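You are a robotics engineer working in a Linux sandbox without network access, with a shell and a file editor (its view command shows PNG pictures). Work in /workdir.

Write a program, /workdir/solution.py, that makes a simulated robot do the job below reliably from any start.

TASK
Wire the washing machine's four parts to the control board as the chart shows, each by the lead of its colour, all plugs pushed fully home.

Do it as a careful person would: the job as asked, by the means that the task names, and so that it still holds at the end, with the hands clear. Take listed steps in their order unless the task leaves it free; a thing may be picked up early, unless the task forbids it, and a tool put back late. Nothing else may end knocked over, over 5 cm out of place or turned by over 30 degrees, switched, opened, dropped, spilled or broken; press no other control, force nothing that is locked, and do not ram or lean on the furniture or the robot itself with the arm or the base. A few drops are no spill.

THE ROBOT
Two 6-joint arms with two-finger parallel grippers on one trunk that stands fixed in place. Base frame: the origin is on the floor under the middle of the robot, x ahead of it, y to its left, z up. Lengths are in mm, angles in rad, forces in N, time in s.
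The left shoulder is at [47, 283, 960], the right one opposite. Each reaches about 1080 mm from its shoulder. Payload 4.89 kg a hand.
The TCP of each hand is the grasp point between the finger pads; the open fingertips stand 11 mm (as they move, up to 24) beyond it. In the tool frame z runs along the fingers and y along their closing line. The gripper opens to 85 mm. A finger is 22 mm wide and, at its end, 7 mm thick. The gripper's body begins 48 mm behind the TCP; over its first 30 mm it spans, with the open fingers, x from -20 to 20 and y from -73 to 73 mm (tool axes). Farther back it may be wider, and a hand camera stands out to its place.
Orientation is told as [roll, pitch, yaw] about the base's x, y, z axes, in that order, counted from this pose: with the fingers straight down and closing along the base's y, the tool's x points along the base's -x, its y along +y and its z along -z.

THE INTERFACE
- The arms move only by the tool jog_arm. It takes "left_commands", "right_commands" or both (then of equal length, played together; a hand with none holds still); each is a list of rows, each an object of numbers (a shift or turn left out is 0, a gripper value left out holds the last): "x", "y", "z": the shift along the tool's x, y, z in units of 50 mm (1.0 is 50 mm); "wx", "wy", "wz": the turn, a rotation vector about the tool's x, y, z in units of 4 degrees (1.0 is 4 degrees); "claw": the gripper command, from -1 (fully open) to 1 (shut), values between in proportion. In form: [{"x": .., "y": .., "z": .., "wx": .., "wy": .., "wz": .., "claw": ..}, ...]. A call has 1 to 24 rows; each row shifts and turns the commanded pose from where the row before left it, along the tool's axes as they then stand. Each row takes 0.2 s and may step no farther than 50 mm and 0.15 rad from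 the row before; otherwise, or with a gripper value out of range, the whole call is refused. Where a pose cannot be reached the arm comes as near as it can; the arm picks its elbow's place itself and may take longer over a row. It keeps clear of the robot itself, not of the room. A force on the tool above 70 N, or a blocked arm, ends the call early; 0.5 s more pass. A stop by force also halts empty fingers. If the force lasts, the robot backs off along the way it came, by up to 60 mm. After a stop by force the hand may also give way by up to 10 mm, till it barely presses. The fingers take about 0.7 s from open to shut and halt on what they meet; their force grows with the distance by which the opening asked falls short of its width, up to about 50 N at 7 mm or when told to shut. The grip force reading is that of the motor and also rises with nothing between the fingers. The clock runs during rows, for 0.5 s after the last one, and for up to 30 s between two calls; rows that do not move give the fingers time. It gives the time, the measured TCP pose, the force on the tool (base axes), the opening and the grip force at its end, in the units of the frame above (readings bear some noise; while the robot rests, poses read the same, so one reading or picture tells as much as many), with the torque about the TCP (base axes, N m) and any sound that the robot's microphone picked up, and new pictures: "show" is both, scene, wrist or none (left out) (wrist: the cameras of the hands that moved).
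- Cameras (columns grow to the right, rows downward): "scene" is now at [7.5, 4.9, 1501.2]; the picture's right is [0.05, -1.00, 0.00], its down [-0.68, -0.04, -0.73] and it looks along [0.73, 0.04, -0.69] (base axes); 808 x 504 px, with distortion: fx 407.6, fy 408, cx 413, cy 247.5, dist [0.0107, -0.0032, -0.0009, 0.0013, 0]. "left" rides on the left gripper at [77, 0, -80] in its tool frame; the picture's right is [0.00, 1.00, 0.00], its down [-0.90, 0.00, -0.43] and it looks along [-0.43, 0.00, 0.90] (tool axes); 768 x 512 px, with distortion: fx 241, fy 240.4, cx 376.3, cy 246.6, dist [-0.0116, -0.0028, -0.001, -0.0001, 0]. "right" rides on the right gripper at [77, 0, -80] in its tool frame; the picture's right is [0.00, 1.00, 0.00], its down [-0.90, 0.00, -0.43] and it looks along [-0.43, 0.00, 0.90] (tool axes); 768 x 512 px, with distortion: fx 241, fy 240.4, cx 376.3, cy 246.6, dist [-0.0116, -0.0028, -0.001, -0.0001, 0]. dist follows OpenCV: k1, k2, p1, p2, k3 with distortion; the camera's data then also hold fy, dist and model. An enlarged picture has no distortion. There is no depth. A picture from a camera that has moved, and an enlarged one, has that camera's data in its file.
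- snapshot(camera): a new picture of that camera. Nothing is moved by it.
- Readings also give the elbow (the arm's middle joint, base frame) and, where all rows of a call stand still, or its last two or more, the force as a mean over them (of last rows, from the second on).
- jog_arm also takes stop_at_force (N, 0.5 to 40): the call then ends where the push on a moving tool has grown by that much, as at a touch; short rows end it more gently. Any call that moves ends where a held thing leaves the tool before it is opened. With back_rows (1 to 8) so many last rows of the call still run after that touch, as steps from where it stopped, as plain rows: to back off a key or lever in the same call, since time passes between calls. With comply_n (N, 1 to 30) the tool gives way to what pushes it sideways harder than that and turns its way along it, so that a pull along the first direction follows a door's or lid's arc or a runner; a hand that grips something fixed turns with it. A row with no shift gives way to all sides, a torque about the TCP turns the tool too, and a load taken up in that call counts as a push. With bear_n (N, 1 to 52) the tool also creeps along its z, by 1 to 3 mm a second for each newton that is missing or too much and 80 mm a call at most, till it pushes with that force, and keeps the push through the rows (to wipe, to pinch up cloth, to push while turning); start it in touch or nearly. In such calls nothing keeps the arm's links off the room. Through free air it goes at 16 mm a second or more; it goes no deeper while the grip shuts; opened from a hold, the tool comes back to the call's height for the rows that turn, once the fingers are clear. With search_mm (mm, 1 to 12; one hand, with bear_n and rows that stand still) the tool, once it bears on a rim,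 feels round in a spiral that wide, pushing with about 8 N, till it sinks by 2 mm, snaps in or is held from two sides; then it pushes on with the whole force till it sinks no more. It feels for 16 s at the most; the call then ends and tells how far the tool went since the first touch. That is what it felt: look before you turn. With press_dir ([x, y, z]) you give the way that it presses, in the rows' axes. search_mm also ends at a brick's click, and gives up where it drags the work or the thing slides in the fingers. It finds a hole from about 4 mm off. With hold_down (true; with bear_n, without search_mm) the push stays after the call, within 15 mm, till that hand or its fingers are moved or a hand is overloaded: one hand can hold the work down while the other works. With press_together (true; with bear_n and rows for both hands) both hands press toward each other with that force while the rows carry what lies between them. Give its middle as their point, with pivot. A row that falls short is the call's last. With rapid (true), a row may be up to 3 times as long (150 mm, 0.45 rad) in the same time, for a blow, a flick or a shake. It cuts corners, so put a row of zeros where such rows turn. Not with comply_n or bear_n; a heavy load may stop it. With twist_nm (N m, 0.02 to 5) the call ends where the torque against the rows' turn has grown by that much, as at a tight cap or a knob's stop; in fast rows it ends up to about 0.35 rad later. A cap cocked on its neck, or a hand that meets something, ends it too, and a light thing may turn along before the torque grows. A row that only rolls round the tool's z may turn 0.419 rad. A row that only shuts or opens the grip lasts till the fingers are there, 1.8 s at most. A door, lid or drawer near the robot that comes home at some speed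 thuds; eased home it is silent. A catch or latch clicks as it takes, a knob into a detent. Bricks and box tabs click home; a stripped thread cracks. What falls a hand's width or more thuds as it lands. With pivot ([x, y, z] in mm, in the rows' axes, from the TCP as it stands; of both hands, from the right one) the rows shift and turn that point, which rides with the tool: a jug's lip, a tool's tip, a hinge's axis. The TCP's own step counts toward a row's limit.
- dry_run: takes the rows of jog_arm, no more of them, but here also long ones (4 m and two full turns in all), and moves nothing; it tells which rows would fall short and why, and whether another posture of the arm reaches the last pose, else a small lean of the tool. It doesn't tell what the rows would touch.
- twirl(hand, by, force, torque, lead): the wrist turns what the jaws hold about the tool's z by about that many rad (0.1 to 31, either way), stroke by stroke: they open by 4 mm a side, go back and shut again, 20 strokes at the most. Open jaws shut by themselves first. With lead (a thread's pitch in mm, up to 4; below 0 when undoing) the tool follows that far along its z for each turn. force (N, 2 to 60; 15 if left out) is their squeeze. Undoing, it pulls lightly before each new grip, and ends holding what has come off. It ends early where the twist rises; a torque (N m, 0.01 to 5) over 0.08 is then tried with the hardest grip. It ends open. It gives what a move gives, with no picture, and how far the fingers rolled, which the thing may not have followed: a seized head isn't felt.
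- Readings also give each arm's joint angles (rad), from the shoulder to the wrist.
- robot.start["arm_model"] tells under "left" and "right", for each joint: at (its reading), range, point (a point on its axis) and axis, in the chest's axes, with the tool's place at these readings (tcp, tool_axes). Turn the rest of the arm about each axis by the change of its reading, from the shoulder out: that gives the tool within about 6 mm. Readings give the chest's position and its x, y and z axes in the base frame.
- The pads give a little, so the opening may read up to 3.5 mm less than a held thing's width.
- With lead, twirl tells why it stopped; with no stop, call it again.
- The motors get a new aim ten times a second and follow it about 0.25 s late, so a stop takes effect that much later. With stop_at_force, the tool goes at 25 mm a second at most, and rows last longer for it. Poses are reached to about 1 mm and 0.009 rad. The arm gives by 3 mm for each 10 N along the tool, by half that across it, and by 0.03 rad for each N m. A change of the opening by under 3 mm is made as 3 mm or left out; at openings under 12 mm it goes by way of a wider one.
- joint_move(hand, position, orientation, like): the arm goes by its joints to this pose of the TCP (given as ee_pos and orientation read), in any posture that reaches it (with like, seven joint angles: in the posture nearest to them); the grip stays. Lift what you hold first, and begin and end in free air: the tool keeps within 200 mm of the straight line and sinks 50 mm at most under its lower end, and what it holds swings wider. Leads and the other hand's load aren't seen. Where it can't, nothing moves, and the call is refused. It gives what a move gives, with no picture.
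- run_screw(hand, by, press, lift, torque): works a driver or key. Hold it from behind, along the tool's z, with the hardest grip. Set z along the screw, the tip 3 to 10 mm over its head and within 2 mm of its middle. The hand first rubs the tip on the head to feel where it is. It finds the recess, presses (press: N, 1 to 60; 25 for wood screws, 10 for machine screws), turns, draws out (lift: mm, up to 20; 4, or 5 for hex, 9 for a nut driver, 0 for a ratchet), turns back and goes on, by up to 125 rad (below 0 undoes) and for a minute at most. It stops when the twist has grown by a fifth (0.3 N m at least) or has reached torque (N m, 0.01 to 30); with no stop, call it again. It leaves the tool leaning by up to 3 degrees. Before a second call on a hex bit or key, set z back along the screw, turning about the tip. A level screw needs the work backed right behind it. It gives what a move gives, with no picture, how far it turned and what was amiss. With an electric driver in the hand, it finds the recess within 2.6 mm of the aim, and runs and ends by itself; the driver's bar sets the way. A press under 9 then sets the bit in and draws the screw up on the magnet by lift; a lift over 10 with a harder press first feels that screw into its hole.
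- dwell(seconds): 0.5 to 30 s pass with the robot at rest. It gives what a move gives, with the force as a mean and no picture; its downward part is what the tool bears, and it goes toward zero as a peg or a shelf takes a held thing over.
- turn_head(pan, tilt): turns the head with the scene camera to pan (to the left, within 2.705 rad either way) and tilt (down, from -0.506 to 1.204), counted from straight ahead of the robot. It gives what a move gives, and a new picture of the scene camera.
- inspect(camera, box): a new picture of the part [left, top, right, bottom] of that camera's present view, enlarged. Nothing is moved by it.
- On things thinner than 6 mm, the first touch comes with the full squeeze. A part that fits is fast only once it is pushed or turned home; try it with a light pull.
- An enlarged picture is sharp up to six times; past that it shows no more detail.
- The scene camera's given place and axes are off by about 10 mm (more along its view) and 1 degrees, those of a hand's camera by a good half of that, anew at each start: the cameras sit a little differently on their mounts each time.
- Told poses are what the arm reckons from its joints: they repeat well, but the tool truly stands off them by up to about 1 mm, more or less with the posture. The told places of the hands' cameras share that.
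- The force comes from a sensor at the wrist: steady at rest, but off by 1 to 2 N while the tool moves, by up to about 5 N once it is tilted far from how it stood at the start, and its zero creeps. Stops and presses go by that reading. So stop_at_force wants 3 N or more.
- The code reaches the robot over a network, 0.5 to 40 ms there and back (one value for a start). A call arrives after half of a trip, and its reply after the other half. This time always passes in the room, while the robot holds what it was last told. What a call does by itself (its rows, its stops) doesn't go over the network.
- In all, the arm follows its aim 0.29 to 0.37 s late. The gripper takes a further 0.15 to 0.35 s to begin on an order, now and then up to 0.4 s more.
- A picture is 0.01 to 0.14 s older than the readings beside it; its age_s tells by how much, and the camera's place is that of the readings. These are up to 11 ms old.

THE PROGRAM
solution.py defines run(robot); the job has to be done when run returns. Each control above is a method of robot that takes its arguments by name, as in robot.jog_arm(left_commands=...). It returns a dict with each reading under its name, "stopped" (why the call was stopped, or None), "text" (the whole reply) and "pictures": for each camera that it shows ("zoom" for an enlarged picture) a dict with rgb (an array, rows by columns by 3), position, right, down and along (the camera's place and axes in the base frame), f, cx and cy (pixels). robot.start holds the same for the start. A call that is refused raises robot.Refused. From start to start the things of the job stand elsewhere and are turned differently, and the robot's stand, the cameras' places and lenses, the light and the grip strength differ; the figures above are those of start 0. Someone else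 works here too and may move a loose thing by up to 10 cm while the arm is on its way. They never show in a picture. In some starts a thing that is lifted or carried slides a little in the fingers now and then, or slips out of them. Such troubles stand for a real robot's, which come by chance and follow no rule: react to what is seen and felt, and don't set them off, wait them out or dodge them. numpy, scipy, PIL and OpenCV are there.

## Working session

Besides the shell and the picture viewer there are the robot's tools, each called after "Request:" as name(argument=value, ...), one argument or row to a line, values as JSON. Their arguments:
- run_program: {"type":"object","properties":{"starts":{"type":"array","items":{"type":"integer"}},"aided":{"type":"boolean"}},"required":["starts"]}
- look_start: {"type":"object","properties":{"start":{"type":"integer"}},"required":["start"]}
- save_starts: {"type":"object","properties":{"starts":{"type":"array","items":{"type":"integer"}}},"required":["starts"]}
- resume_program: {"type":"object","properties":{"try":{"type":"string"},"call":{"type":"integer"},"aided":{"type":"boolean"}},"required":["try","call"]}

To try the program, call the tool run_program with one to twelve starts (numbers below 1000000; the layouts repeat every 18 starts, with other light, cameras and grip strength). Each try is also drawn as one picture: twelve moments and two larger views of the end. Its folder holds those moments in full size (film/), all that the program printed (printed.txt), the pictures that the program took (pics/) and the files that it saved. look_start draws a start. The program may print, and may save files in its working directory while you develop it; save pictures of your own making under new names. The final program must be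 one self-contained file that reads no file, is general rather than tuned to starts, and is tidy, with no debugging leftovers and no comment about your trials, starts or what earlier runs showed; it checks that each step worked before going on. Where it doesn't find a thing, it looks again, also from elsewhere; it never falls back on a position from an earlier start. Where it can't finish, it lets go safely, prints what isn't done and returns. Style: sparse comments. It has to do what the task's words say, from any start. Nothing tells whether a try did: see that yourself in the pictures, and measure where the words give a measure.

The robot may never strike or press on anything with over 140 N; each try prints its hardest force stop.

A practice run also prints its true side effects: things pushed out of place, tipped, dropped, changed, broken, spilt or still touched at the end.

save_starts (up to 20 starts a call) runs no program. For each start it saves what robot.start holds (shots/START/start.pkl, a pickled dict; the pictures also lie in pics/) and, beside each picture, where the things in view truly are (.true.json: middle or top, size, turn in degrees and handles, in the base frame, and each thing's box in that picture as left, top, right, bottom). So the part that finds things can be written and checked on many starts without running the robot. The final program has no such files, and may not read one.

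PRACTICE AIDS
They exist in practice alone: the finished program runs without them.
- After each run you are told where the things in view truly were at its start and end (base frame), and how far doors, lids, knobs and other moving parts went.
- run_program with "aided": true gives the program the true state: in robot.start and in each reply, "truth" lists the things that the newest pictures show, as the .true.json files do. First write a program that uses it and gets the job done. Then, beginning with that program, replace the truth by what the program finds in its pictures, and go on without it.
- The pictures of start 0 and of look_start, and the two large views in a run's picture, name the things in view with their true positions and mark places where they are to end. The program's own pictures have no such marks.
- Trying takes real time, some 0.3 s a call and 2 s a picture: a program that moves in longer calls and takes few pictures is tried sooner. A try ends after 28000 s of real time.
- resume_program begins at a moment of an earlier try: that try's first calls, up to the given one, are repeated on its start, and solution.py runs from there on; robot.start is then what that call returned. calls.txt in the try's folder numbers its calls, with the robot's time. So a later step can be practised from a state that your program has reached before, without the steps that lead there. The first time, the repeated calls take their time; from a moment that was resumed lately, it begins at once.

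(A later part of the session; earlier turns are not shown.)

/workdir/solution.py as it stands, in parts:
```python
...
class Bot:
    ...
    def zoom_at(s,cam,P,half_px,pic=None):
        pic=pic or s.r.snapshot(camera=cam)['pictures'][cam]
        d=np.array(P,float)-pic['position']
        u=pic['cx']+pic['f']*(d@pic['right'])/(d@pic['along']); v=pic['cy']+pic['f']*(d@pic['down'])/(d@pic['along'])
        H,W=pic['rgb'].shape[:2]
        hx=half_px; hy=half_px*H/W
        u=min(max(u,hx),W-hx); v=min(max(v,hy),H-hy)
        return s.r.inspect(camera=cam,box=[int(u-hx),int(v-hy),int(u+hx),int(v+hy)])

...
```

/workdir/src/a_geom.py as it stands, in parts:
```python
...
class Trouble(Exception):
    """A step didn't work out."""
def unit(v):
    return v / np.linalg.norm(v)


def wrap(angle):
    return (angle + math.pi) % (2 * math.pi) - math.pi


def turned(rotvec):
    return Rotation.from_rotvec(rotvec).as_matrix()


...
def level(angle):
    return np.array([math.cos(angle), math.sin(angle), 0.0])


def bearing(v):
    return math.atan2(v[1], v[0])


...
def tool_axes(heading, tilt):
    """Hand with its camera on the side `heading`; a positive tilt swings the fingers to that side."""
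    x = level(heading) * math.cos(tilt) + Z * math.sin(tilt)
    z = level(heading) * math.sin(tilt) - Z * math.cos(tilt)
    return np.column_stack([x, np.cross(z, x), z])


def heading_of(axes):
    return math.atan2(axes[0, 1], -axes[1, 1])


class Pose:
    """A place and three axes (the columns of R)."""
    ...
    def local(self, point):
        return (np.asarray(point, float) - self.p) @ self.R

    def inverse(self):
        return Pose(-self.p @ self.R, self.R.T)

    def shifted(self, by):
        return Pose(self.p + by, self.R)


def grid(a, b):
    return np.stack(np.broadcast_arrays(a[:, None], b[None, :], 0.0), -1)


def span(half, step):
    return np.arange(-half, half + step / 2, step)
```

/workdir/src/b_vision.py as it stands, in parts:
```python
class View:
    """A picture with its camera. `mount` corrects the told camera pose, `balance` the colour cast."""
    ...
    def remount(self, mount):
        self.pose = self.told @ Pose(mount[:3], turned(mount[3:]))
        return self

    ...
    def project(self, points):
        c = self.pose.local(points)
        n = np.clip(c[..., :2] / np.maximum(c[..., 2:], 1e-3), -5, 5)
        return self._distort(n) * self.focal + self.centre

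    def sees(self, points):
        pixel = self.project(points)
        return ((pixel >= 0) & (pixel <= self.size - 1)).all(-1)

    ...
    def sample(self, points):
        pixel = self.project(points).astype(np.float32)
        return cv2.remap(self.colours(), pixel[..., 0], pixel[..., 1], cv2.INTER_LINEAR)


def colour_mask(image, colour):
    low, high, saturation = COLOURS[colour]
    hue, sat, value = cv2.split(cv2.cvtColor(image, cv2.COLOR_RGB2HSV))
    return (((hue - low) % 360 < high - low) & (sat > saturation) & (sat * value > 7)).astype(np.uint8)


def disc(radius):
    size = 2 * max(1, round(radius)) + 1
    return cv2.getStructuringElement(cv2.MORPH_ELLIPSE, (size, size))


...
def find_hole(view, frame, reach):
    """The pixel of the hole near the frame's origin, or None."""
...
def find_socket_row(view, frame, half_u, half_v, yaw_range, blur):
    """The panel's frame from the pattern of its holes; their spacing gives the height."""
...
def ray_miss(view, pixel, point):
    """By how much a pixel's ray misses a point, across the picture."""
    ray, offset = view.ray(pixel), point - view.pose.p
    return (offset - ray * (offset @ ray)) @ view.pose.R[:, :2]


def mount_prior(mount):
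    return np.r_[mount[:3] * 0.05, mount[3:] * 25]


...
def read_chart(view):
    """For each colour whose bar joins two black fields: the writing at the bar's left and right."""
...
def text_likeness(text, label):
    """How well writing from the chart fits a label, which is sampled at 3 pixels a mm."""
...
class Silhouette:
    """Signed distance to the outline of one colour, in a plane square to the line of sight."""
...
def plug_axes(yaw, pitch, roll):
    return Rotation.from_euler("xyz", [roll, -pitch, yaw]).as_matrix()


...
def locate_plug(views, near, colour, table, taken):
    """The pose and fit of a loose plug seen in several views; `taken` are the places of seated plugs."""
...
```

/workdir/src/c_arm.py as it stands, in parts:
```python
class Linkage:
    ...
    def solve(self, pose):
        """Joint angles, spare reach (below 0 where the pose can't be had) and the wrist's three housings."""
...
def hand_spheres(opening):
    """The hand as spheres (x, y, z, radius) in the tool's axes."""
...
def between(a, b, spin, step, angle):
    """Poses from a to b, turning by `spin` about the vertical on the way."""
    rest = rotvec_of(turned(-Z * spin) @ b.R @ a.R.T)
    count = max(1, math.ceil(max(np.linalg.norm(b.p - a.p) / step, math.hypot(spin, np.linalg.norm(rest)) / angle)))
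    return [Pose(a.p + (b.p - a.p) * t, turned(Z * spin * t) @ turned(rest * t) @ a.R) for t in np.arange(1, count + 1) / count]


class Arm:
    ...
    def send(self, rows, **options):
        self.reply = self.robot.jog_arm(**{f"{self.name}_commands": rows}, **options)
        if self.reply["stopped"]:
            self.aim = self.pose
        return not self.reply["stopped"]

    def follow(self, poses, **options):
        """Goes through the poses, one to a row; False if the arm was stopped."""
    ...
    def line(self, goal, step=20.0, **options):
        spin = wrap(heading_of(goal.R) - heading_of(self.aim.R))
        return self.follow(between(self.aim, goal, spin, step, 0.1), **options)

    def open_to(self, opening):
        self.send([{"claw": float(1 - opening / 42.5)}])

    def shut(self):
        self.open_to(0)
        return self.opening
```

```bash
cd /workdir; cat > src/d_cell.py <<'E'


class Cell:
    """The robot's cameras, and what they have shown of the panel and the chart."""

    def __init__(self, robot):
        self.robot = robot
        self.arms = [Arm(robot, "left"), Arm(robot, "right")]
        self.lenses = {name: View(picture) for name, picture in robot.start["pictures"].items()}
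        self.brackets = {arm.name: arm.pose.inverse() @ self.lenses[arm.name].told for arm in self.arms}
        self.mounts = {name: np.zeros(6) for name in self.lenses}
        self.balances = {name: np.ones(3) for name in self.lenses}
        self.panel = self.holes = None
        self.seated = {}

    @property
    def table(self):
        return self.panel.p[2] - SOCKET_OVER_TABLE

    def socket(self, index):
        return Pose(self.holes[index], self.panel.R)

    def snapshot(self, camera):
        return View(self.robot.snapshot(camera=camera)["pictures"][camera], self.mounts[camera], self.balances[camera])

    def zoom(self, camera, points, margin):
        """An enlarged picture that holds the points with `margin` mm around them."""
        lens = self.lenses[camera]
        for arm in self.arms:
            if arm.name == camera:
                lens.told = arm.pose @ self.brackets[camera]
        around = np.reshape(points, (-1, 1, 3)) + margin * np.vstack([np.eye(3), -np.eye(3)])
        pixels = lens.remount(self.mounts[camera]).project(around.reshape(-1, 3))
        low, high = pixels.min(0), pixels.max(0)
        size = lens.size * np.clip(((high - low) / lens.size).max(), 1 / 6, 0.95)
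        corner = np.clip((low + high - size) / 2, 0, lens.size - size)
        reply = self.robot.inspect(camera=camera, box=[int(v) for v in (*corner, *(corner + size))])
        return View(reply["pictures"]["zoom"], self.mounts[camera], self.balances[camera])

    def obstacles(self):
        """Boxes (u0, u1, v0, v1, top) in the panel's axes: table, panel, board, parts, chart, sockets, plugs."""
        boxes = [(-900, 900, -1500, 1500, -SOCKET_OVER_TABLE), (-47, 122, -336, 336, -SOCKET_OVER_PANEL),
                 (-23, 105, -96, 96, -22), (65, 105, -96, 96, 2), (135, 900, -1500, 1500, 330)]
        for k, v in enumerate(SOCKET_ROW):
            boxes.append((-12, 12, v - 15, v + 15, 0))
            if k in PART_SOCKETS:
                boxes.append((14, 115, v - 38, v + 38, 2))
            if k in self.seated:
                boxes.append((-9, 9, v - 7.5, v + 7.5, 32))
        return np.array(boxes, float)

    def clearance(self, centres, radii):
        if self.panel is None:
            return (centres[:, 2] - radii).min() - BENCH_HEIGHT - 2 * SOCKET_OVER_TABLE
        u, v, z = self.panel.local(centres).T[..., None]
        u0, u1, v0, v1, top = self.obstacles().T
        gaps = np.stack([np.maximum(u0 - u, u - u1), np.maximum(v0 - v, v - v1), z - top])
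        return (np.linalg.norm(np.maximum(gaps, 0), axis=0).min(1) - radii).min()

    def spare_reach(self, arm, pose, spheres, margin):
        """The arm's spare reach at a pose; below 0 where it can't get there or comes too near to something."""
        _, spare, housings = arm.linkage.solve(pose)
        if spare < 0 or self.clearance(np.vstack([pose.at(spheres[:, :3]), housings]), np.r_[spheres[:, 3], 62, 62, 62]) < margin:
            return -1.0
        return spare

    def leg(self, arm, a, b, spheres, margin, step):
        """A straight stretch that the arm can follow, turning either way round, or None."""
        short = wrap(heading_of(b.R) - heading_of(a.R))
        for spin in (short, short - math.copysign(2 * math.pi, short)):
            poses = between(a, b, spin, step, step / 270)
            joints = np.array([arm.linkage.solve(pose)[0] for pose in [a] + poses])
            if abs(np.diff(joints, axis=0)).max() < 1 and all(self.spare_reach(arm, p, spheres, margin) > 2 for p in poses):
                return poses
        return None

    def route(self, arm, start, goal, spheres, height, step, allowed=lambda pose: True):
        """Poses that lead up to `height`, across and down to the goal, or None."""
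        def stations(pose):
            for cost, (pull, upright) in enumerate(itertools.product((0, 60, 140), (False, True))):
                place = np.r_[pose.p[:2] + pull * unit(arm.linkage.base[:2] - pose.p[:2]), max(height, pose.p[2])]
                station = Pose(place, tool_axes(heading_of(pose.R), 0) if upright else pose.R)
                if allowed(station):
                    yield cost, station

        ups = [(cost, self.leg(arm, start, s, spheres, 0, step)) for cost, s in stations(start)]
        downs = [(cost, s, self.leg(arm, s, goal, spheres, 0, step)) for cost, s in stations(goal)]
        for (_, up), (_, station, down) in sorted(itertools.product(ups, downs), key=lambda pair: pair[0][0] + pair[1][0]):
            across = up and down and self.leg(arm, up[-1], station, spheres, 8, step)
            if across:
                return up + across + down
        return None

    def fly(self, arm, goal):
        """Takes the empty hand over everything on the table to the goal."""
        height = (BENCH_HEIGHT if self.panel is None else self.table) + 170
        poses = self.route(arm, arm.aim, goal, hand_spheres(arm.opening), height, 36.0)
        if poses is None or not arm.follow(poses + [goal] * 2):
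            raise Trouble(f"the {arm.name} hand can't get to {np.round(goal.p)}")

    def park(self, arm):
        place = Pose([500, arm.side * 520, BENCH_HEIGHT + 250], tool_axes(math.pi, 0))
        if np.linalg.norm(arm.aim.p - place.p) > 5:
            self.fly(arm, place)

    def within_reach(self, arm, pose):
        """The pose, drawn toward the shoulder as far as need be."""
        for _ in range(40):
            if arm.linkage.solve(pose)[1] > 20:
                break
            pose = pose.shifted(np.r_[10 * unit(arm.linkage.base[:2] - pose.p[:2]), 0])
        return pose

    def even_out_colours(self, camera, view):
        """Takes the colour cast from the grey table in front of the panel."""
        spots = self.panel.at(grid(np.arange(-150, -60, 3.0), span(300, 3.0)) - Z * SOCKET_OVER_TABLE)
        grey = np.median(view.sample(spots)[view.sees(spots)], axis=0) / view.balance
        self.balances[camera] = grey.mean() / grey

    def find_panel(self):
        bench = Pose([850, 0, BENCH_HEIGHT + SOCKET_OVER_TABLE], np.eye(3))
        for pan, tilt in ((None, None), (0.0, 0.75), (0.3, 0.75), (-0.3, 0.75)):
            if pan is not None:
                self.lenses["scene"] = View(self.robot.turn_head(pan=pan, tilt=tilt)["pictures"]["scene"])
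            view = self.zoom("scene", [bench.at([u, v, 0]) for u in (-150, 150) for v in (-450, 450)], 30)
            self.panel = find_socket_row(view, bench, 250, 620, 18 * DEG, 1.2)
            if self.panel is not None:
                return
        raise Trouble("the panel isn't in sight")

    def adjust(self, sightings):
        """Fits the holes' places and the hand cameras' mounts to all sightings of the holes."""
        names = [arm.name for arm in self.arms]

        def errors(x):
            holes, mounts = x[12:].reshape(-1, 3), dict(zip(names, x[:12].reshape(2, 6)))
            misses = [ray_miss(view.remount(mounts[name]), pixel, holes[k]) for name, view, k, pixel in sightings]
            steps = np.diff(holes, axis=0) / np.diff(SOCKET_ROW)[:, None]
            row = np.r_[(steps - level(bearing(steps.mean(0)))).ravel() * 15, (holes[:, 2] - holes[:, 2].mean()) * 0.5]
            return np.concatenate(misses + [mount_prior(m) for m in mounts.values()] + [row])

        x = least_squares(errors, np.concatenate([self.mounts[n] for n in names] + [self.holes.ravel()]), loss="soft_l1").x
        self.mounts.update(zip(names, x[:12].reshape(2, 6)))
        self.holes = x[12:].reshape(-1, 3)
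        along = level(bearing(SOCKET_ROW @ (self.holes - self.holes.mean(0))))
        self.panel = Pose(self.holes.mean(0) - along * SOCKET_ROW.mean(), np.column_stack([np.cross(along, Z), along, Z]))

    def survey(self):
        """Looks at the holes from all round with both hands; returns the pictures of the labels."""
        sightings, labels = [], {}
        for arm in self.arms:
            s, seen = arm.side, 0
            for u, v, up, heading, tilt in ((-30, 110, 150, 180, 0), (0, 60, 110, 90, -30), (-20, 200, 110, 90, 25),
                                            (-30, 190, 100, 180, -25), (-10, 130, 110, 270, 0), (-30, 130, 105, 180, 5)):
                axes = self.panel.R @ tool_axes(s * heading * DEG, tilt * DEG)
                self.fly(arm, self.within_reach(arm, Pose(self.panel.at([u, s * v, up]), axes)))
                view = self.snapshot(arm.name)
                if self.holes is None:
                    found = find_socket_row(view, self.panel, 90, 380, 5 * DEG, 0.8)
                    found = found and (find_socket_row(view, found, 30, 330, 2 * DEG, 0.8) or found)
                    if found is None:
                        continue
                    self.panel, self.holes = found, found.at(np.outer(SOCKET_ROW, Y))
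                pixels = {k: find_hole(view, self.socket(k), 14) for k in range(len(SOCKET_ROW))}
                new = [(arm.name, view, k, pixel) for k, pixel in pixels.items() if pixel is not None]
                if not seen and new:
                    self.even_out_colours(arm.name, view)
                sightings += new
                seen += len(new)
                if len(sightings) >= 4:
                    self.adjust(sightings)
            if seen < 10:
                raise Trouble(f"the {arm.name} camera doesn't show the sockets")
            for pair in ((0, 1), (2, 3)) if s > 0 else ((4, 5), (6, 7)):
                spots = {k: self.socket(k).shifted(self.panel.R @ [-33, 0, -SOCKET_OVER_PANEL]) for k in pair}
                view = self.zoom(arm.name, [spot.p for spot in spots.values()], 30)
                for k, spot in spots.items():
                    labels[k] = view.sample(spot.at(-grid(span(10, 1 / 3), span(22, 1 / 3)))).max(-1)
            self.park(arm)
        return labels

    def align_scene_camera(self):
        view = self.zoom("scene", self.holes, 60)
        self.even_out_colours("scene", view)
        row = find_socket_row(view, self.panel, 70, 360, 4 * DEG, 1.2)
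        if row is None:
            raise Trouble("the head camera doesn't show the sockets")
        pixels = view.project(row.at(np.outer(SOCKET_ROW, Y)))
        for _ in range(2):
            def errors(mount):
                misses = [ray_miss(view.remount(mount), p, hole) for p, hole in zip(pixels, self.holes)]
                return np.concatenate(misses + [mount_prior(mount)])

            self.mounts["scene"] = least_squares(errors, self.mounts["scene"], loss="soft_l1").x
            view.remount(self.mounts["scene"])
            exact = [find_hole(view, self.socket(k), 6) for k in range(len(SOCKET_ROW))]
            pixels = [p if e is None else e for p, e in zip(pixels, exact)]

    def read_wiring(self, labels):
        """For each colour, its socket on the board and its part's socket."""
        for middle, half in ((0, 300), (120, 250), (-120, 250), (0, 480)):
            corners = [self.panel.at([u, middle + v, z]) for u, z in ((150, -30), (330, 240)) for v in (-half, half)]
            rows = read_chart(self.zoom("scene", corners, 0))
            if len(rows) < len(COLOURS):
                continue
            columns = []
            for side, sockets in enumerate((BOARD_SOCKETS, PART_SOCKETS)):
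                likeness = np.array([[text_likeness(rows[c][side], labels[k]) for k in sockets] for c in COLOURS])
                order = linear_sum_assignment(-likeness)
                if likeness[order].mean() > 0.6:
                    columns.append([sockets[k] for k in order[1]])
            if len(columns) == 2:
                return dict(zip(COLOURS, zip(*columns)))
        raise Trouble("the chart can't be read")
E
cat > src/e_job.py <<'E'


class Grasp:
    """A way to take a plug: the arm, the tool's pose, and the plug's pose in the tool's axes."""

    def __init__(self, arm, plug, lean, rise, flipped=False):
        nose = plug.R[:, 0]
        wide_side_up = abs(plug.R[2, 2]) > abs(plug.R[2, 1])
        self.arm, self.lean, self.rise, self.flipped = arm, lean, rise, flipped
        self.width, height = 2 * (BODY[1:] if wide_side_up else BODY[:0:-1])
        way = -1 if flipped else 1
        pitch = math.asin(np.clip(nose[2], -1, 1))
        squared = Pose(plug.p, plug_axes(bearing(nose), pitch, 0 if wide_side_up else 90 * DEG))
        R = tool_axes(bearing(nose * way), way * (lean + pitch))
        up = np.cross(nose, np.cross(Z, nose))
        # The fingertip's rear corner dips beside the body; its front corner stays behind the body's face.
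        corner = plug.p + nose * (BODY[0] - 2.5 - 2 * FINGER_HALF_WIDTH * math.cos(lean)) + unit(up) * (rise - height / 2)
        self.pose = Pose(corner + R @ [way * FINGER_HALF_WIDTH, 0, -FINGER_TIP], R)
        self.grip = self.pose.inverse() @ squared
        self.opening = self.width + 11

    def again(self, plug):
        return Grasp(self.arm, plug, self.lean, self.rise, self.flipped)


def holding_spheres(grip):
    width = 2 * (BODY @ abs(grip.R[1]))
    return np.vstack([hand_spheres(width), np.r_[grip.p, 7], np.r_[grip.at(X * 20), 4]])


def seat_pose(socket, way):
    """A plug that is home in the socket, one way round or the other."""
    wide = socket.R[:, 0] * way
    return Pose(socket.p + Z * BODY[0], np.column_stack([-Z, wide, np.cross(-Z, wide)]))


def reach_cost(spare):
    return max(0.0, 1 - spare / 50) ** 2


class Wirer(Cell):
    """Finds the plugs, carries them to their sockets and pushes them home."""

    def __init__(self, robot):
        super().__init__(robot)
        self.random = np.random.default_rng(0)
        self.clutter = np.zeros((0, 2))

    def look_over_table(self):
        """Rough poses of the plugs in front of the panel, by colour; notes where leads lie."""
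        for arm in self.arms:
            self.park(arm)
        places = self.panel.at(grid(np.arange(-300, -10, 1.0), span(700, 1.0)) + Z * (7 - SOCKET_OVER_TABLE))
        halves = [self.zoom("scene", [self.panel.at([u, side * v, -40]) for u in (-230, 0) for v in (-20, 620)], 20)
                  for side in (-1, 1)]
        left_half = self.panel.local(places)[..., 1:2] > 0
        image = np.where(left_half, halves[1].sample(places), halves[0].sample(places))
        plugs, self.clutter = {}, np.zeros((0, 2))
        for colour in COLOURS:
            mask = cv2.morphologyEx(colour_mask(image, colour), cv2.MORPH_CLOSE, disc(1)) & (abs(places[..., 1]) < 690)
            self.clutter = np.vstack([self.clutter, places[::2, ::2][mask[::2, ::2] > 0][:, :2]])
            count, _, stats, middles = cv2.connectedComponentsWithStats(cv2.erode(mask, disc(5), borderValue=0))
            plugs[colour] = []
            for k in sorted(range(1, count), key=lambda k: -stats[k, cv2.CC_STAT_AREA])[:4]:
                column, row = np.rint(middles[k]).astype(int)
                middle = places[row, column]
                outline = Silhouette(halves[int(left_half[row, column, 0])], middle, colour, 40.0, 0.4)
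                guesses = [Pose(middle, plug_axes(yaw * DEG, 0, roll * DEG)) for yaw in range(0, 360, 20) for roll in (0, 90)]
                if 20 < stats[k, cv2.CC_STAT_AREA] < 900:
                    plugs[colour].append(fit_plug([outline], guesses, [30, 30, 1, 0.01, 0.01, 1])[0])
        return plugs

    def look_closely(self, near, colour):
        """The plug's pose from several pictures by the nearer hand, or None."""
        arm = max(self.arms, key=lambda a: a.side * near[1])
        views, taken = [], [self.holes[k] + Z * BODY[0] for k in self.seated]
        for u, v, tilt in ((0, -45, 15), (0, 55, 15), (-50, 0, -5), (60, 0, 20)):
            place = np.r_[near[:2] + [u + 50, arm.side * v], self.table + 135]
            self.fly(arm, self.within_reach(arm, Pose(place, tool_axes(math.pi, tilt * DEG))))
            views.append(self.zoom(arm.name, near, 55))
            if len(views) > 1:
                plug, share = locate_plug(views, near, colour, self.table, taken)
                if share > (0.72 if len(views) == 2 else 0.55):
                    return plug
                if plug is None and len(views) == 3:
                    break
        return None

    def crowding(self, plug):
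        """How much of other leads lies where the fingers come down."""
        along, across, _ = ((np.c_[self.clutter, 0 * self.clutter[:, 0]] - plug.p) @ turned(Z * bearing(plug.R[:, 0]))).T
        return np.sum((along > -26) & (along < 10) & (abs(across) > 17) & (abs(across) < 30)) / 40

    def grasp_cost(self, grasp):
        spheres = hand_spheres(grasp.opening)
        spare = min(self.spare_reach(grasp.arm, grasp.pose.shifted(Z * up), spheres, 0.5) for up in (0, 45))
        return math.inf if spare < 8 else reach_cost(spare)

    def insertions(self, arm, grip, target, anchor):
        """Tool poses, with their costs, that put a plug held like this home in the target socket."""
        found = []
        for way in (1, -1):
            pose = seat_pose(self.socket(target), way) @ grip.inverse()
            spare = min(self.spare_reach(arm, pose.shifted(Z * up), hand_spheres(26), 0.3) for up in (0, 60))
            if spare > 4:
                exit_way = -level(heading_of(pose.R))
                backward = 0 if anchor is None else max(0, -exit_way @ unit(self.holes[anchor] - self.holes[target]))
                found.append((reach_cost(spare) + 5 * backward, pose))
        return sorted(found, key=lambda option: option[0])

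    def direct_grasps(self, plug, target, anchor, rise=2.0):
        """Grasps, with their costs, from which the plug can go straight into the target socket."""
        found = []
        for arm, lean in itertools.product(self.arms, (60, 65, 54, 48, 40, 32)):
            grasp = Grasp(arm, plug, lean * DEG, rise)
            cost = self.grasp_cost(grasp) + abs(lean - 60) / 30
            if cost < math.inf:
                for extra, pose in self.insertions(arm, grasp.grip, target, anchor):
                    swing = abs(wrap(heading_of(pose.R) - heading_of(grasp.pose.R))) / math.pi
                    found.append((cost + extra + swing * (1.0 if anchor is None else 0.3), grasp))
        return sorted((option for option in found if option[0] < 4), key=lambda option: option[0])

    def tethered(self, anchor, grip):
        if anchor is None:
            return lambda pose: True
        return lambda pose: np.linalg.norm((pose @ grip).at(-20 * X) - self.holes[anchor] - Z * 50) < LEAD_SPAN

    def resting_places(self, plug, target, anchor):
        """Poses on the table from which the plug could go straight in, the best first."""
        origin = plug.p if anchor is None else self.holes[anchor]
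        others = self.clutter[np.linalg.norm(self.clutter - plug.p[:2], axis=1) > 30]
        found = []
        for u, v, yaw in itertools.product((-105, -135, -165), span(420, 35.0), (-115, -90, -65, 65, 90, 115)):
            rest = self.panel @ Pose([u, v, BODY[2] - SOCKET_OVER_TABLE], plug_axes(yaw * DEG, 0, 0))
            away = (rest.p - origin)[:2]
            distance = np.linalg.norm(away) + 1
            if anchor is not None and not 110 < distance < LEAD_SPAN - 25:
                continue
            busy = np.sum(np.linalg.norm(others - rest.p[:2], axis=1) < 38) / 25
            cost = busy + (1 - rest.R[:2, 0] @ away / distance) + abs(abs(yaw) - 90) / 100
            found.append((cost + (distance / 400 if anchor is None else abs(distance - 220) / 150), rest))
        found = [(cost + options[0][0] * 2, rest) for cost, rest in sorted(found, key=lambda option: option[0])[:150]
                 for options in [self.direct_grasps(rest, target, anchor)] if options]
        return sorted(found, key=lambda option: option[0])

    def set_down_pose(self, arm, grip, places):
        """The cheapest of the resting places that this grip can lay the plug in, and the tool's pose for it."""
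        for cost, rest in places:
            for roll in (0, 180, 90, 270):
                pose = rest @ Pose(np.zeros(3), plug_axes(0, 0, roll * DEG)) @ grip.inverse()
                pose = pose.shifted(Z * (2.5 if roll % 180 else 1.0))
                if pose.R[2, 2] < -0.3 and abs(pose.R[2, 1]) < 0.2 and all(
                        self.spare_reach(arm, pose.shifted(Z * up), hand_spheres(30), 0) > 8 for up in (0, 45)):
                    return cost, pose
        return math.inf, None

    def shifting_grasps(self, plug, places, rise=2.0):
        """Grasps, with their costs, that can move the plug to one of the resting places."""
        found = []
        for arm, lean, flipped in itertools.product(self.arms, (15, 0, 35, 55), (False, True)):
            grasp = Grasp(arm, plug, lean * DEG, rise, flipped)
            cost = self.grasp_cost(grasp)
            if cost < math.inf:
                cost += self.set_down_pose(arm, grasp.grip, places)[0]
                found.append((cost + abs(lean - 15) / 100, grasp))
        return sorted((option for option in found if option[0] < math.inf), key=lambda option: option[0])

    def pick(self, grasp, plug, colour):
        """Takes the plug and lifts it; returns its pose in the tool's axes."""
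        arm = grasp.arm
        for other in self.arms:
            if other is not arm:
                self.park(other)
        arm.open_to(grasp.opening)
        self.fly(arm, grasp.pose.shifted(Z * 45))
        view = self.zoom(arm.name, plug.p, 35)
        guesses = [plug.shifted([dx, dy, 0]) for dx in (0, -6, 6) for dy in (0, -6, 6)]
        plug, share = fit_plug([Silhouette(view, plug.p, colour)], guesses, [20, 20, 0.3, 0.01, 0.01, 0.3])
        if share < 0.45:
            raise Trouble(f"the {colour} plug isn't where it was")
        grasp = grasp.again(plug)
        arm.line(grasp.pose.shifted(Z * 22))
        arm.line(grasp.pose, 3.0, stop_at_force=7)
        if arm.pose.p[2] - grasp.pose.p[2] > 4 or abs(arm.shut() - grasp.width) > 1.6:
            width = arm.opening
            self.let_go(arm, grasp.opening, Z * 45)
            raise Trouble(f"no clean grip on the {colour} plug (opening {width:.0f} mm)")
        grip = arm.pose.inverse() @ grasp.pose @ grasp.grip
        grip.p[1] = 0
        self.carry(arm, between(arm.aim, grasp.pose.shifted(Z * 45), 0, 10.0, 0.1), grasp.width)
        return self.measure_grip(arm, self.zoom(arm.name, (arm.pose @ grip).p, 32), grip, colour)

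    def let_go(self, arm, opening, away):
        arm.open_to(opening)
        arm.line(arm.aim.shifted(away), 10.0)

    def carry(self, arm, poses, width):
        went = arm.follow(poses + poses[-1:] * 2)
        if arm.opening < width - 2.5:
            raise Trouble("the plug has slipped out of the fingers")
        if not went:
            raise Trouble(f"the {arm.name} arm was stopped: {arm.reply['stopped']}")

    def measure_grip(self, arm, view, grip, colour):
        """The held plug's pose in the tool's axes; it may have slid since `grip` was measured."""
        held = arm.pose @ grip
        outline = [Silhouette(view, held.p, colour, 36.0, 0.12)]
        plug, share = fit_plug(outline, [held], [3, 2, 3, 0.02, 0.02, 0.02], arm.pose.R)
        guesses = [Pose(held.at([slide, 0, 0]), turned(arm.pose.R[:, 1] * swing * DEG) @ held.R)
                   for slide in (-8, -4, 0, 4, 8) for swing in (-30, -15, 0, 15, 30)]
        slid, slid_share = fit_plug(outline, guesses, [10, 2, 10, 0.02, 0.3, 0.02], arm.pose.R)
        if slid_share > share + 0.06:
            plug, share = slid, slid_share
        if share < 0.4:
            raise Trouble(f"the {colour} plug can't be made out in the fingers")
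        return arm.pose.inverse() @ plug

    def lay_down(self, arm, grip, pose, anchor):
        poses = self.route(arm, arm.aim, pose.shifted(Z * 25), holding_spheres(grip), self.table + 65, 18.0,
                           self.tethered(anchor, grip))
        if poses is None:
            raise Trouble("there is no way to a place on the table")
        self.carry(arm, poses, arm.opening)
        arm.line(pose, 3.0, stop_at_force=6)
        self.let_go(arm, arm.opening + 12, Z * 45)

    def hover(self, arm, grip, colour, target, anchor):
        """Brings the plug over the socket; returns the grip, the socket and the tool's pose for a seated plug."""
        for _, home in self.insertions(arm, grip, target, anchor):
            high = home.shifted(Z * (NOSE_LENGTH + 35))
            poses = self.route(arm, arm.aim, high.shifted(-self.panel.R[:, 0] * 60), holding_spheres(grip),
                               self.table + 75, 18.0, self.tethered(anchor, grip))
            if poses:
                break
        else:
            raise Trouble(f"there is no way to the socket with this grip on the {colour} plug")
        poses += between(poses[-1], high, 0, 15.0, 0.1) + between(high, home.shifted(Z * (NOSE_LENGTH + 18)), 0, 10.0, 0.1)
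        self.carry(arm, poses, arm.opening)
        socket = self.socket(target)
        view = self.zoom(arm.name, [(arm.pose @ grip).at(-8 * X), socket.p], 17)
        grip = self.measure_grip(arm, view, grip, colour)
        pixel = find_hole(view, socket, 4)
        if pixel is not None:
            ray = view.ray(pixel)
            socket = Pose(view.pose.p + ray * (ray @ (socket.p - view.pose.p)), socket.R)
        homes = [seat_pose(socket, way) @ grip.inverse() for way in (1, -1)]
        return grip, socket, max(homes, key=lambda pose: np.trace(pose.R.T @ arm.aim.R))

    def enter(self, arm, grip, socket, home):
        """Lowers the nose into the hole, feeling for it if need be."""
        def depth():
            return (socket.p - (arm.pose @ grip).at(NOSE_TIP * X))[2]

        arm.line(home.shifted(Z * (NOSE_LENGTH + 3)), 8.0)
        arm.line(home.shifted(Z * (NOSE_LENGTH - 9)), 1.2, stop_at_force=12)
        if depth() < 2.6:
            arm.send([{}] * 3, bear_n=20, search_mm=5, press_dir=[float(v) for v in arm.aim.R.T @ -Z])
            arm.aim = arm.pose
        aside = np.linalg.norm((socket.p - (arm.pose @ grip).at(NOSE_TIP * X))[:2])
        if depth() < 2.6 or aside > 7:
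            arm.line(arm.aim.shifted(Z * (max(depth(), 0) + 20)), 5.0)
            raise Trouble("the plug's nose hasn't found the hole")
        return depth()

    def push_home(self, arm, distance):
        """Pushes straight down, harder each time, till the plug snaps; tells whether it did."""
        home, along = arm.pose.shifted(-Z * distance), arm.pose.R[:, 2]
        for force in (20, 32, 44, 54):
            give = -force * 0.15 * (Z + along * along[2])
            went = arm.line(Pose(home.p + give, arm.aim.R), 2.0)
            snapped = "heard" in arm.reply["text"] and any(word in arm.reply["text"] for word in ("snap", "click"))
            if snapped or not went:
                break
        arm.line(Pose(arm.pose.p, arm.aim.R), 5.0)
        return snapped

    def gap_under(self, view, target, colour):
        """How far a plug stands proud of the socket, or None if there is none of that colour."""
        seat = seat_pose(self.socket(target), 1)
        outline = Silhouette(view, seat.p, colour)
        plug, share = fit_plug([outline], [seat.shifted(Z * gap) for gap in (0, 4, 8)], [0.5, 0.5, 10, 0.01, 0.01, 0.02])
        return plug.p[2] - seat.p[2] if share > 0.4 else None

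    def plug_in(self, arm, grip, colour, target, anchor):
        grip, socket, home = self.hover(arm, grip, colour, target, anchor)
        snapped = self.push_home(arm, NOSE_LENGTH - self.enter(arm, grip, socket, home))
        self.let_go(arm, arm.opening + 8, -40 * arm.aim.R[:, 2])
        gap = self.gap_under(self.zoom(arm.name, socket.p + Z * 14, 28), target, colour)
        if not snapped and (gap is None or gap > 1.2):
            raise Trouble(f"the {colour} plug hasn't gone home")
        self.seated[target] = colour

    def attempt(self, colour, target, anchor):
        """One go at a loose plug of the lead: into the target socket if it can, else to a better place."""
        spots = self.look_over_table()[colour]
        spots.sort(key=lambda p: self.crowding(p) + min([c for c, _ in self.direct_grasps(p, target, anchor)] + [6]))
        plug = next(filter(None, (self.look_closely(spot.p, colour) for spot in spots)), None)
        if plug is None:
            raise Trouble(f"no loose {colour} plug is in sight")
        rise = 5.0 if self.crowding(plug) > 0.1 else 2.0
        direct = self.direct_grasps(plug, target, anchor, rise)
        if direct:
            grasp = direct[0][1]
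            self.plug_in(grasp.arm, self.pick(grasp, plug, colour), colour, target, anchor)
            return
        places = self.resting_places(plug, target, anchor)
        shifting = self.shifting_grasps(plug, places, rise)
        if not shifting:
            raise Trouble(f"the {colour} plug can't be reached")
        grasp = shifting[0][1]
        self.pick(grasp, plug, colour)
        self.lay_down(grasp.arm, grasp.grip, self.set_down_pose(grasp.arm, grasp.grip, places)[1], anchor)

    def wire(self):
        for arm in self.arms:
            self.park(arm)
        self.find_panel()
        labels = self.survey()
        self.align_scene_camera()
        wiring = self.read_wiring(labels)
        print("chart:", wiring)
        for colour in ("blue", "yellow", "red", "green"):
            board, part = wiring[colour]
            for target, anchor in ((board, None), (part, board)):
                for _ in range(4):
                    try:
                        self.attempt(colour, target, anchor)
                    except Trouble as trouble:
                        print(trouble)
                        for arm in self.arms:
                            arm.open_to(30)
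                    if target in self.seated:
                        break
                else:
                    break
        self.look_over_table()
        print(self.seated)


def run(robot):
    Wirer(robot).wire()
E
cat > dev/debug.py <<'E'


# ---- debug hooks
np.set_printoptions(precision=1, suppress=True, linewidth=200)
import functools, time as _time
_W = [None]
def _f(v):
    if isinstance(v, Pose):
        return f"P({v.p} {Rotation.from_matrix(v.R).as_euler('xyz') / DEG})"
    if isinstance(v, Grasp):
        return f"G({v.arm.name} lean {v.lean / DEG:.0f} rise {v.rise} w {v.width} flip {v.flipped})"
    if isinstance(v, Arm): return v.name
    if isinstance(v, View): return 'view'
    if isinstance(v, (tuple, list)): return '(' + ', '.join(_f(x) for x in v[:6]) + ')'
    if isinstance(v, float): return f'{v:.2f}'
    return str(v)
class _Spy:
    def __init__(s, r): s.r, s.start, s.n, s.truth, s.clock = r, r.start, 0, None, 0
    def __getattr__(s, k):
        f = getattr(s.r, k)
        def g(**kw):
            r = f(**kw); s.n += 1; s.clock = r.get('clock', s.clock)
            if r.get('truth'): s.truth = r['truth']
            ex = [l for l in r['text'].split('\n') if l.startswith(('heard', 'stopped', 'the '))]
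            if ex and k == 'jog_arm': print(f'   [{s.n}]', ' / '.join(e[:110] for e in ex))
            return r
        return g
def _log(*a): print(f'[{_W[0].robot.n} {_W[0].robot.clock:.0f}s]', *a)
def _trace(cls, name, args=True, after=None):
    f = getattr(cls, name)
    def g(self, *a, **k):
        try: r = f(self, *a, **k)
        except Trouble as t:
            _log(name, _f(a), 'TROUBLE', t); raise
        _log(name, _f(a) if args else '', '->', _f(r) if after is None else after(self, a, r))
        return r
    setattr(cls, name, g)
_fit = fit_plug; _shares = []
def fit_plug(*a, **k):
    r = _fit(*a, **k); _shares.append(r); return r
def _truth(self, p):
    t = [t for t in self.robot.truth or [] if 'plug' in t['name']]
    if not t or p is None: return ''
    t = min(t, key=lambda t: np.linalg.norm(t['centre'] - p.p))
    return f"err {p.at(3 * X) - t['centre']} true {t['yaw']} {t['tilt']} {t['foot_top_z']}"
def _g(g): return f"{g.p} {math.atan2(g.R[0, 0], g.R[2, 0]) / DEG:.1f}"
_trace(Wirer, 'look_closely', after=lambda s, a, r: f"{_f(r)} {_f([x[1] for x in _shares[-2:]])} {_truth(s, r)}")
_trace(Wirer, 'pick', False, after=lambda s, a, r: f"{_f(a[0])} open {a[0].arm.opening}")
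_trace(Wirer, 'measure_grip', False, after=lambda s, a, r: f"{_g(a[2])} => {_g(r)} | slid {_g(a[0].pose.inverse() @ _shares[-1][0])} {_f([x[1] for x in _shares[-2:]])} {_truth(s, a[0].pose @ r)}")
_trace(Wirer, 'hover', False, after=lambda s, a, r: f"socket {a[3]} off {r[1].p - s.holes[a[3]]} heading {heading_of(r[2].R) / DEG:.0f} spare {a[0].linkage.solve(r[2])[1]:.0f}")
_trace(Wirer, 'enter', False, after=lambda s, a, r: f"depth {r:.1f} tip {(a[0].pose @ a[1]).at(NOSE_TIP * X) - a[2].p} F {a[0].force}")
_trace(Wirer, 'push_home', False, after=lambda s, a, r: f"{r} F {a[0].force}")
_trace(Wirer, 'gap_under', False, after=lambda s, a, r: f"{_f(r)} {_shares[-1][1]:.2f}")
_trace(Wirer, 'lay_down', False, after=lambda s, a, r: _f(a[2] @ a[1]))
_trace(Cell, 'survey', False, after=lambda s, a, r: f"{_f(s.panel)} {[(k, v[:3], v[3:] / DEG) for k, v in s.mounts.items()]} {s.panel.local(s.holes).T}")
_trace(Cell, 'align_scene_camera', False, after=lambda s, a, r: f"{s.mounts['scene'][:3]} {s.mounts['scene'][3:] / DEG}")
_att = Wirer.attempt
def _attempt(self, *a, **k):
    _log('ATTEMPT', *a)
    return _att(self, *a, **k)
Wirer.attempt = _attempt
_init = Wirer.__init__
def _init2(self, robot):
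    _init(self, _Spy(robot)); _W[0] = self
Wirer.__init__ = _init2
E
cat > build.sh <<'E'
#!/bin/bash
cd /workdir; cat src/*.py > solution.py; [ "$1" = final ] || cat dev/debug.py >> solution.py; python3 -m py_compile solution.py; rm -rf __pycache__
E
chmod +x build.sh
python3 - <<'E'
s=open('src/b_vision.py').read()
s=s.replace("uint8)\n\n\ndef disc","uint8)\n\n\ndef disc")
open('src/b_vision.py','w').write(s)
E
./build.sh
```

```text
(no output)
```

Request:
run_program(
  starts=[0],
  aided=true,
)

```text
start 0: the program ran to its end; ended at 551 s after 288 calls; force stops 0; side effects: none; picture: runs/008_start0/film.png
truly, at the start (base frame, mm): red lead middle [753.0, -239.0, 743.0]; red plug middle [736.0, -63.0, 747.0], turned 6.0 degrees; red plug middle [771.0, -414.0, 747.0], turned -174.0 degrees; blue lead middle [753.0, 346.0, 744.0]; blue plug middle [758.0, 524.0, 747.0], turned 1.0 degrees; blue plug middle [767.0, 171.0, 747.0], turned -179.0 degrees; yellow lead middle [660.0, -119.0, 743.0]; yellow plug middle [640.0, 57.0, 747.0], turned 6.0 degrees; yellow plug middle [679.0, -294.0, 747.0], turned -174.0 degrees; green lead middle [724.0, 189.0, 743.0]; green plug middle [764.0, 361.0, 747.0], turned -13.0 degrees; green plug middle [684.0, 17.0, 747.0], turned 167.0 degrees
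truly, at the end (base frame, mm): red lead middle [799.0, -12.0, 770.0]; red plug middle [705.0, 63.0, 749.0], turned -154.0 degrees; red plug middle [837.0, 71.0, 798.0], turned -131.0 degrees; blue lead middle [755.0, 346.0, 746.0]; blue plug middle [758.0, 523.0, 747.0], turned 1.0 degrees; blue plug middle [768.0, 171.0, 748.0], turned 177.0 degrees; yellow lead middle [834.0, 118.0, 766.0]; yellow plug middle [870.0, 160.0, 762.0], turned 97.0 degrees; yellow plug middle [778.0, 105.0, 753.0], turned -10.0 degrees; green lead middle [755.0, 106.0, 750.0]; green plug middle [762.0, 280.0, 748.0], turned -2.0 degrees; green plug middle [746.0, -68.0, 748.0], turned 178.0 degrees
-84.1]) (0.75, 0.82) err [ 0.2  0.5 -1.2] true -174.0 90 [740.0, 755.0]
[217 416s] measure_grip  -> [-5.7  0.  24.7] 30.3 => [-0.9  0.5 22.1] -9.5 | slid [-0.9  0.5 22.1] -9.5 (0.57, 0.90) err [-0.4  0.1  1.6] true -174.0 90 [785.0, 800.0]
[217 416s] pick  -> G(right lean 60 rise 2.0 w 18.0 flip False) open 18.0
[221 430s] measure_grip  -> [-0.9  0.5 22.1] -9.5 => [-0.3 -0.1 20.9] -9.3 | slid [-0.2 -0.1 20.6] -9.3 (0.89, 0.90) err [-0.1  1.1  2.7] true 1.0 52 [810.0, 850.0]
[221 430s] hover  -> socket 3 off [0. 0. 0.] heading 90 spare 26
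[223 434s] enter  -> depth 4.0 tip [ 0.5  2.3 -4. ] F [-0.5 -0.1  1. ]
[228 440s] push_home  -> False F [-0.1 -0.2 -0.6]
[231 443s] gap_under  -> None 0.17
the red plug hasn't gone home
[233 446s] ATTEMPT green 5 None
[242 461s] look_closely ([684.8  20.1 747. ], green) -> P([682.7  19.8 747.5] [  -0.    0. -100.]) (0.74, 0.75) err [-0.9 -0.1  0.5] true 170.0 90 [740.0, 755.0]
[250 474s] measure_grip  -> [-5.4  0.  22.6] 30.3 => [-1.6  0.9 22.3] -11.1 | slid [-1.6  0.9 22.3] -11.1 (0.73, 0.92) err [-1.9 -1.9  0.7] true 170.0 90 [784.0, 799.0]
[250 474s] pick  -> G(left lean 60 rise 2.0 w 18.0 flip False) open 18.0
[252 479s] measure_grip  -> [-1.6  0.9 22.3] -11.1 => [-1.2  0.9 18.5] 1.1 | slid [-1.2  0.9 18.5] 1.1 (0.79, 0.91) err [-1.1 -1.5  3.3] true 180.0 42 [805.0, 849.0]
[252 479s] hover  -> socket 5 off [0. 0. 0.] heading -90 spare 16
   [254] stopped in row 9 (left hand): the force on the tool changed by as much as was asked; the commanded pose now li
   [255] the left tool went since the first touch: [-4.9, 10.1, -0.6]
[256 499s] enter (left, P([-1.2  0.9 18.5] [173.5 -88.9   6.2]), P([839.2 -32.3 787.2] [0.  0.  0.1]), P([840.1 -33.9 817.7] [-179.9    1.1  -90.2])) TROUBLE the plug's nose hasn't found the hole
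the plug's nose hasn't found the hole
[258 501s] ATTEMPT green 5 None
[265 513s] look_closely ([762.  277.1 747. ], green) -> P([761.6 277.5 747. ] [-178.9  -62.4   87.4]) (0.76, 0.86) err [-0.4 -1.2  1.6] true -2.0 89 [740.0, 755.0]
the green plug can't be reached
[267 518s] ATTEMPT green 5 None
[274 528s] look_closely ([762. 277. 747.], green) -> P([761.8 277.6 746.8] [179.3 -63.   88.9]) (0.76, 0.86) err [-0.2 -1.1  1.5] true -2.0 89 [740.0, 755.0]
the green plug can't be reached
[276 532s] ATTEMPT green 5 None
[283 543s] look_closely ([761.9 277.  747. ], green) -> P([761.5 277.6 747.3] [  0.7 -61.7  87.5]) (0.77, 0.87) err [-0.4 -1.   2. ] true -2.0 89 [740.0, 755.0]
the green plug can't be reached
{}
```

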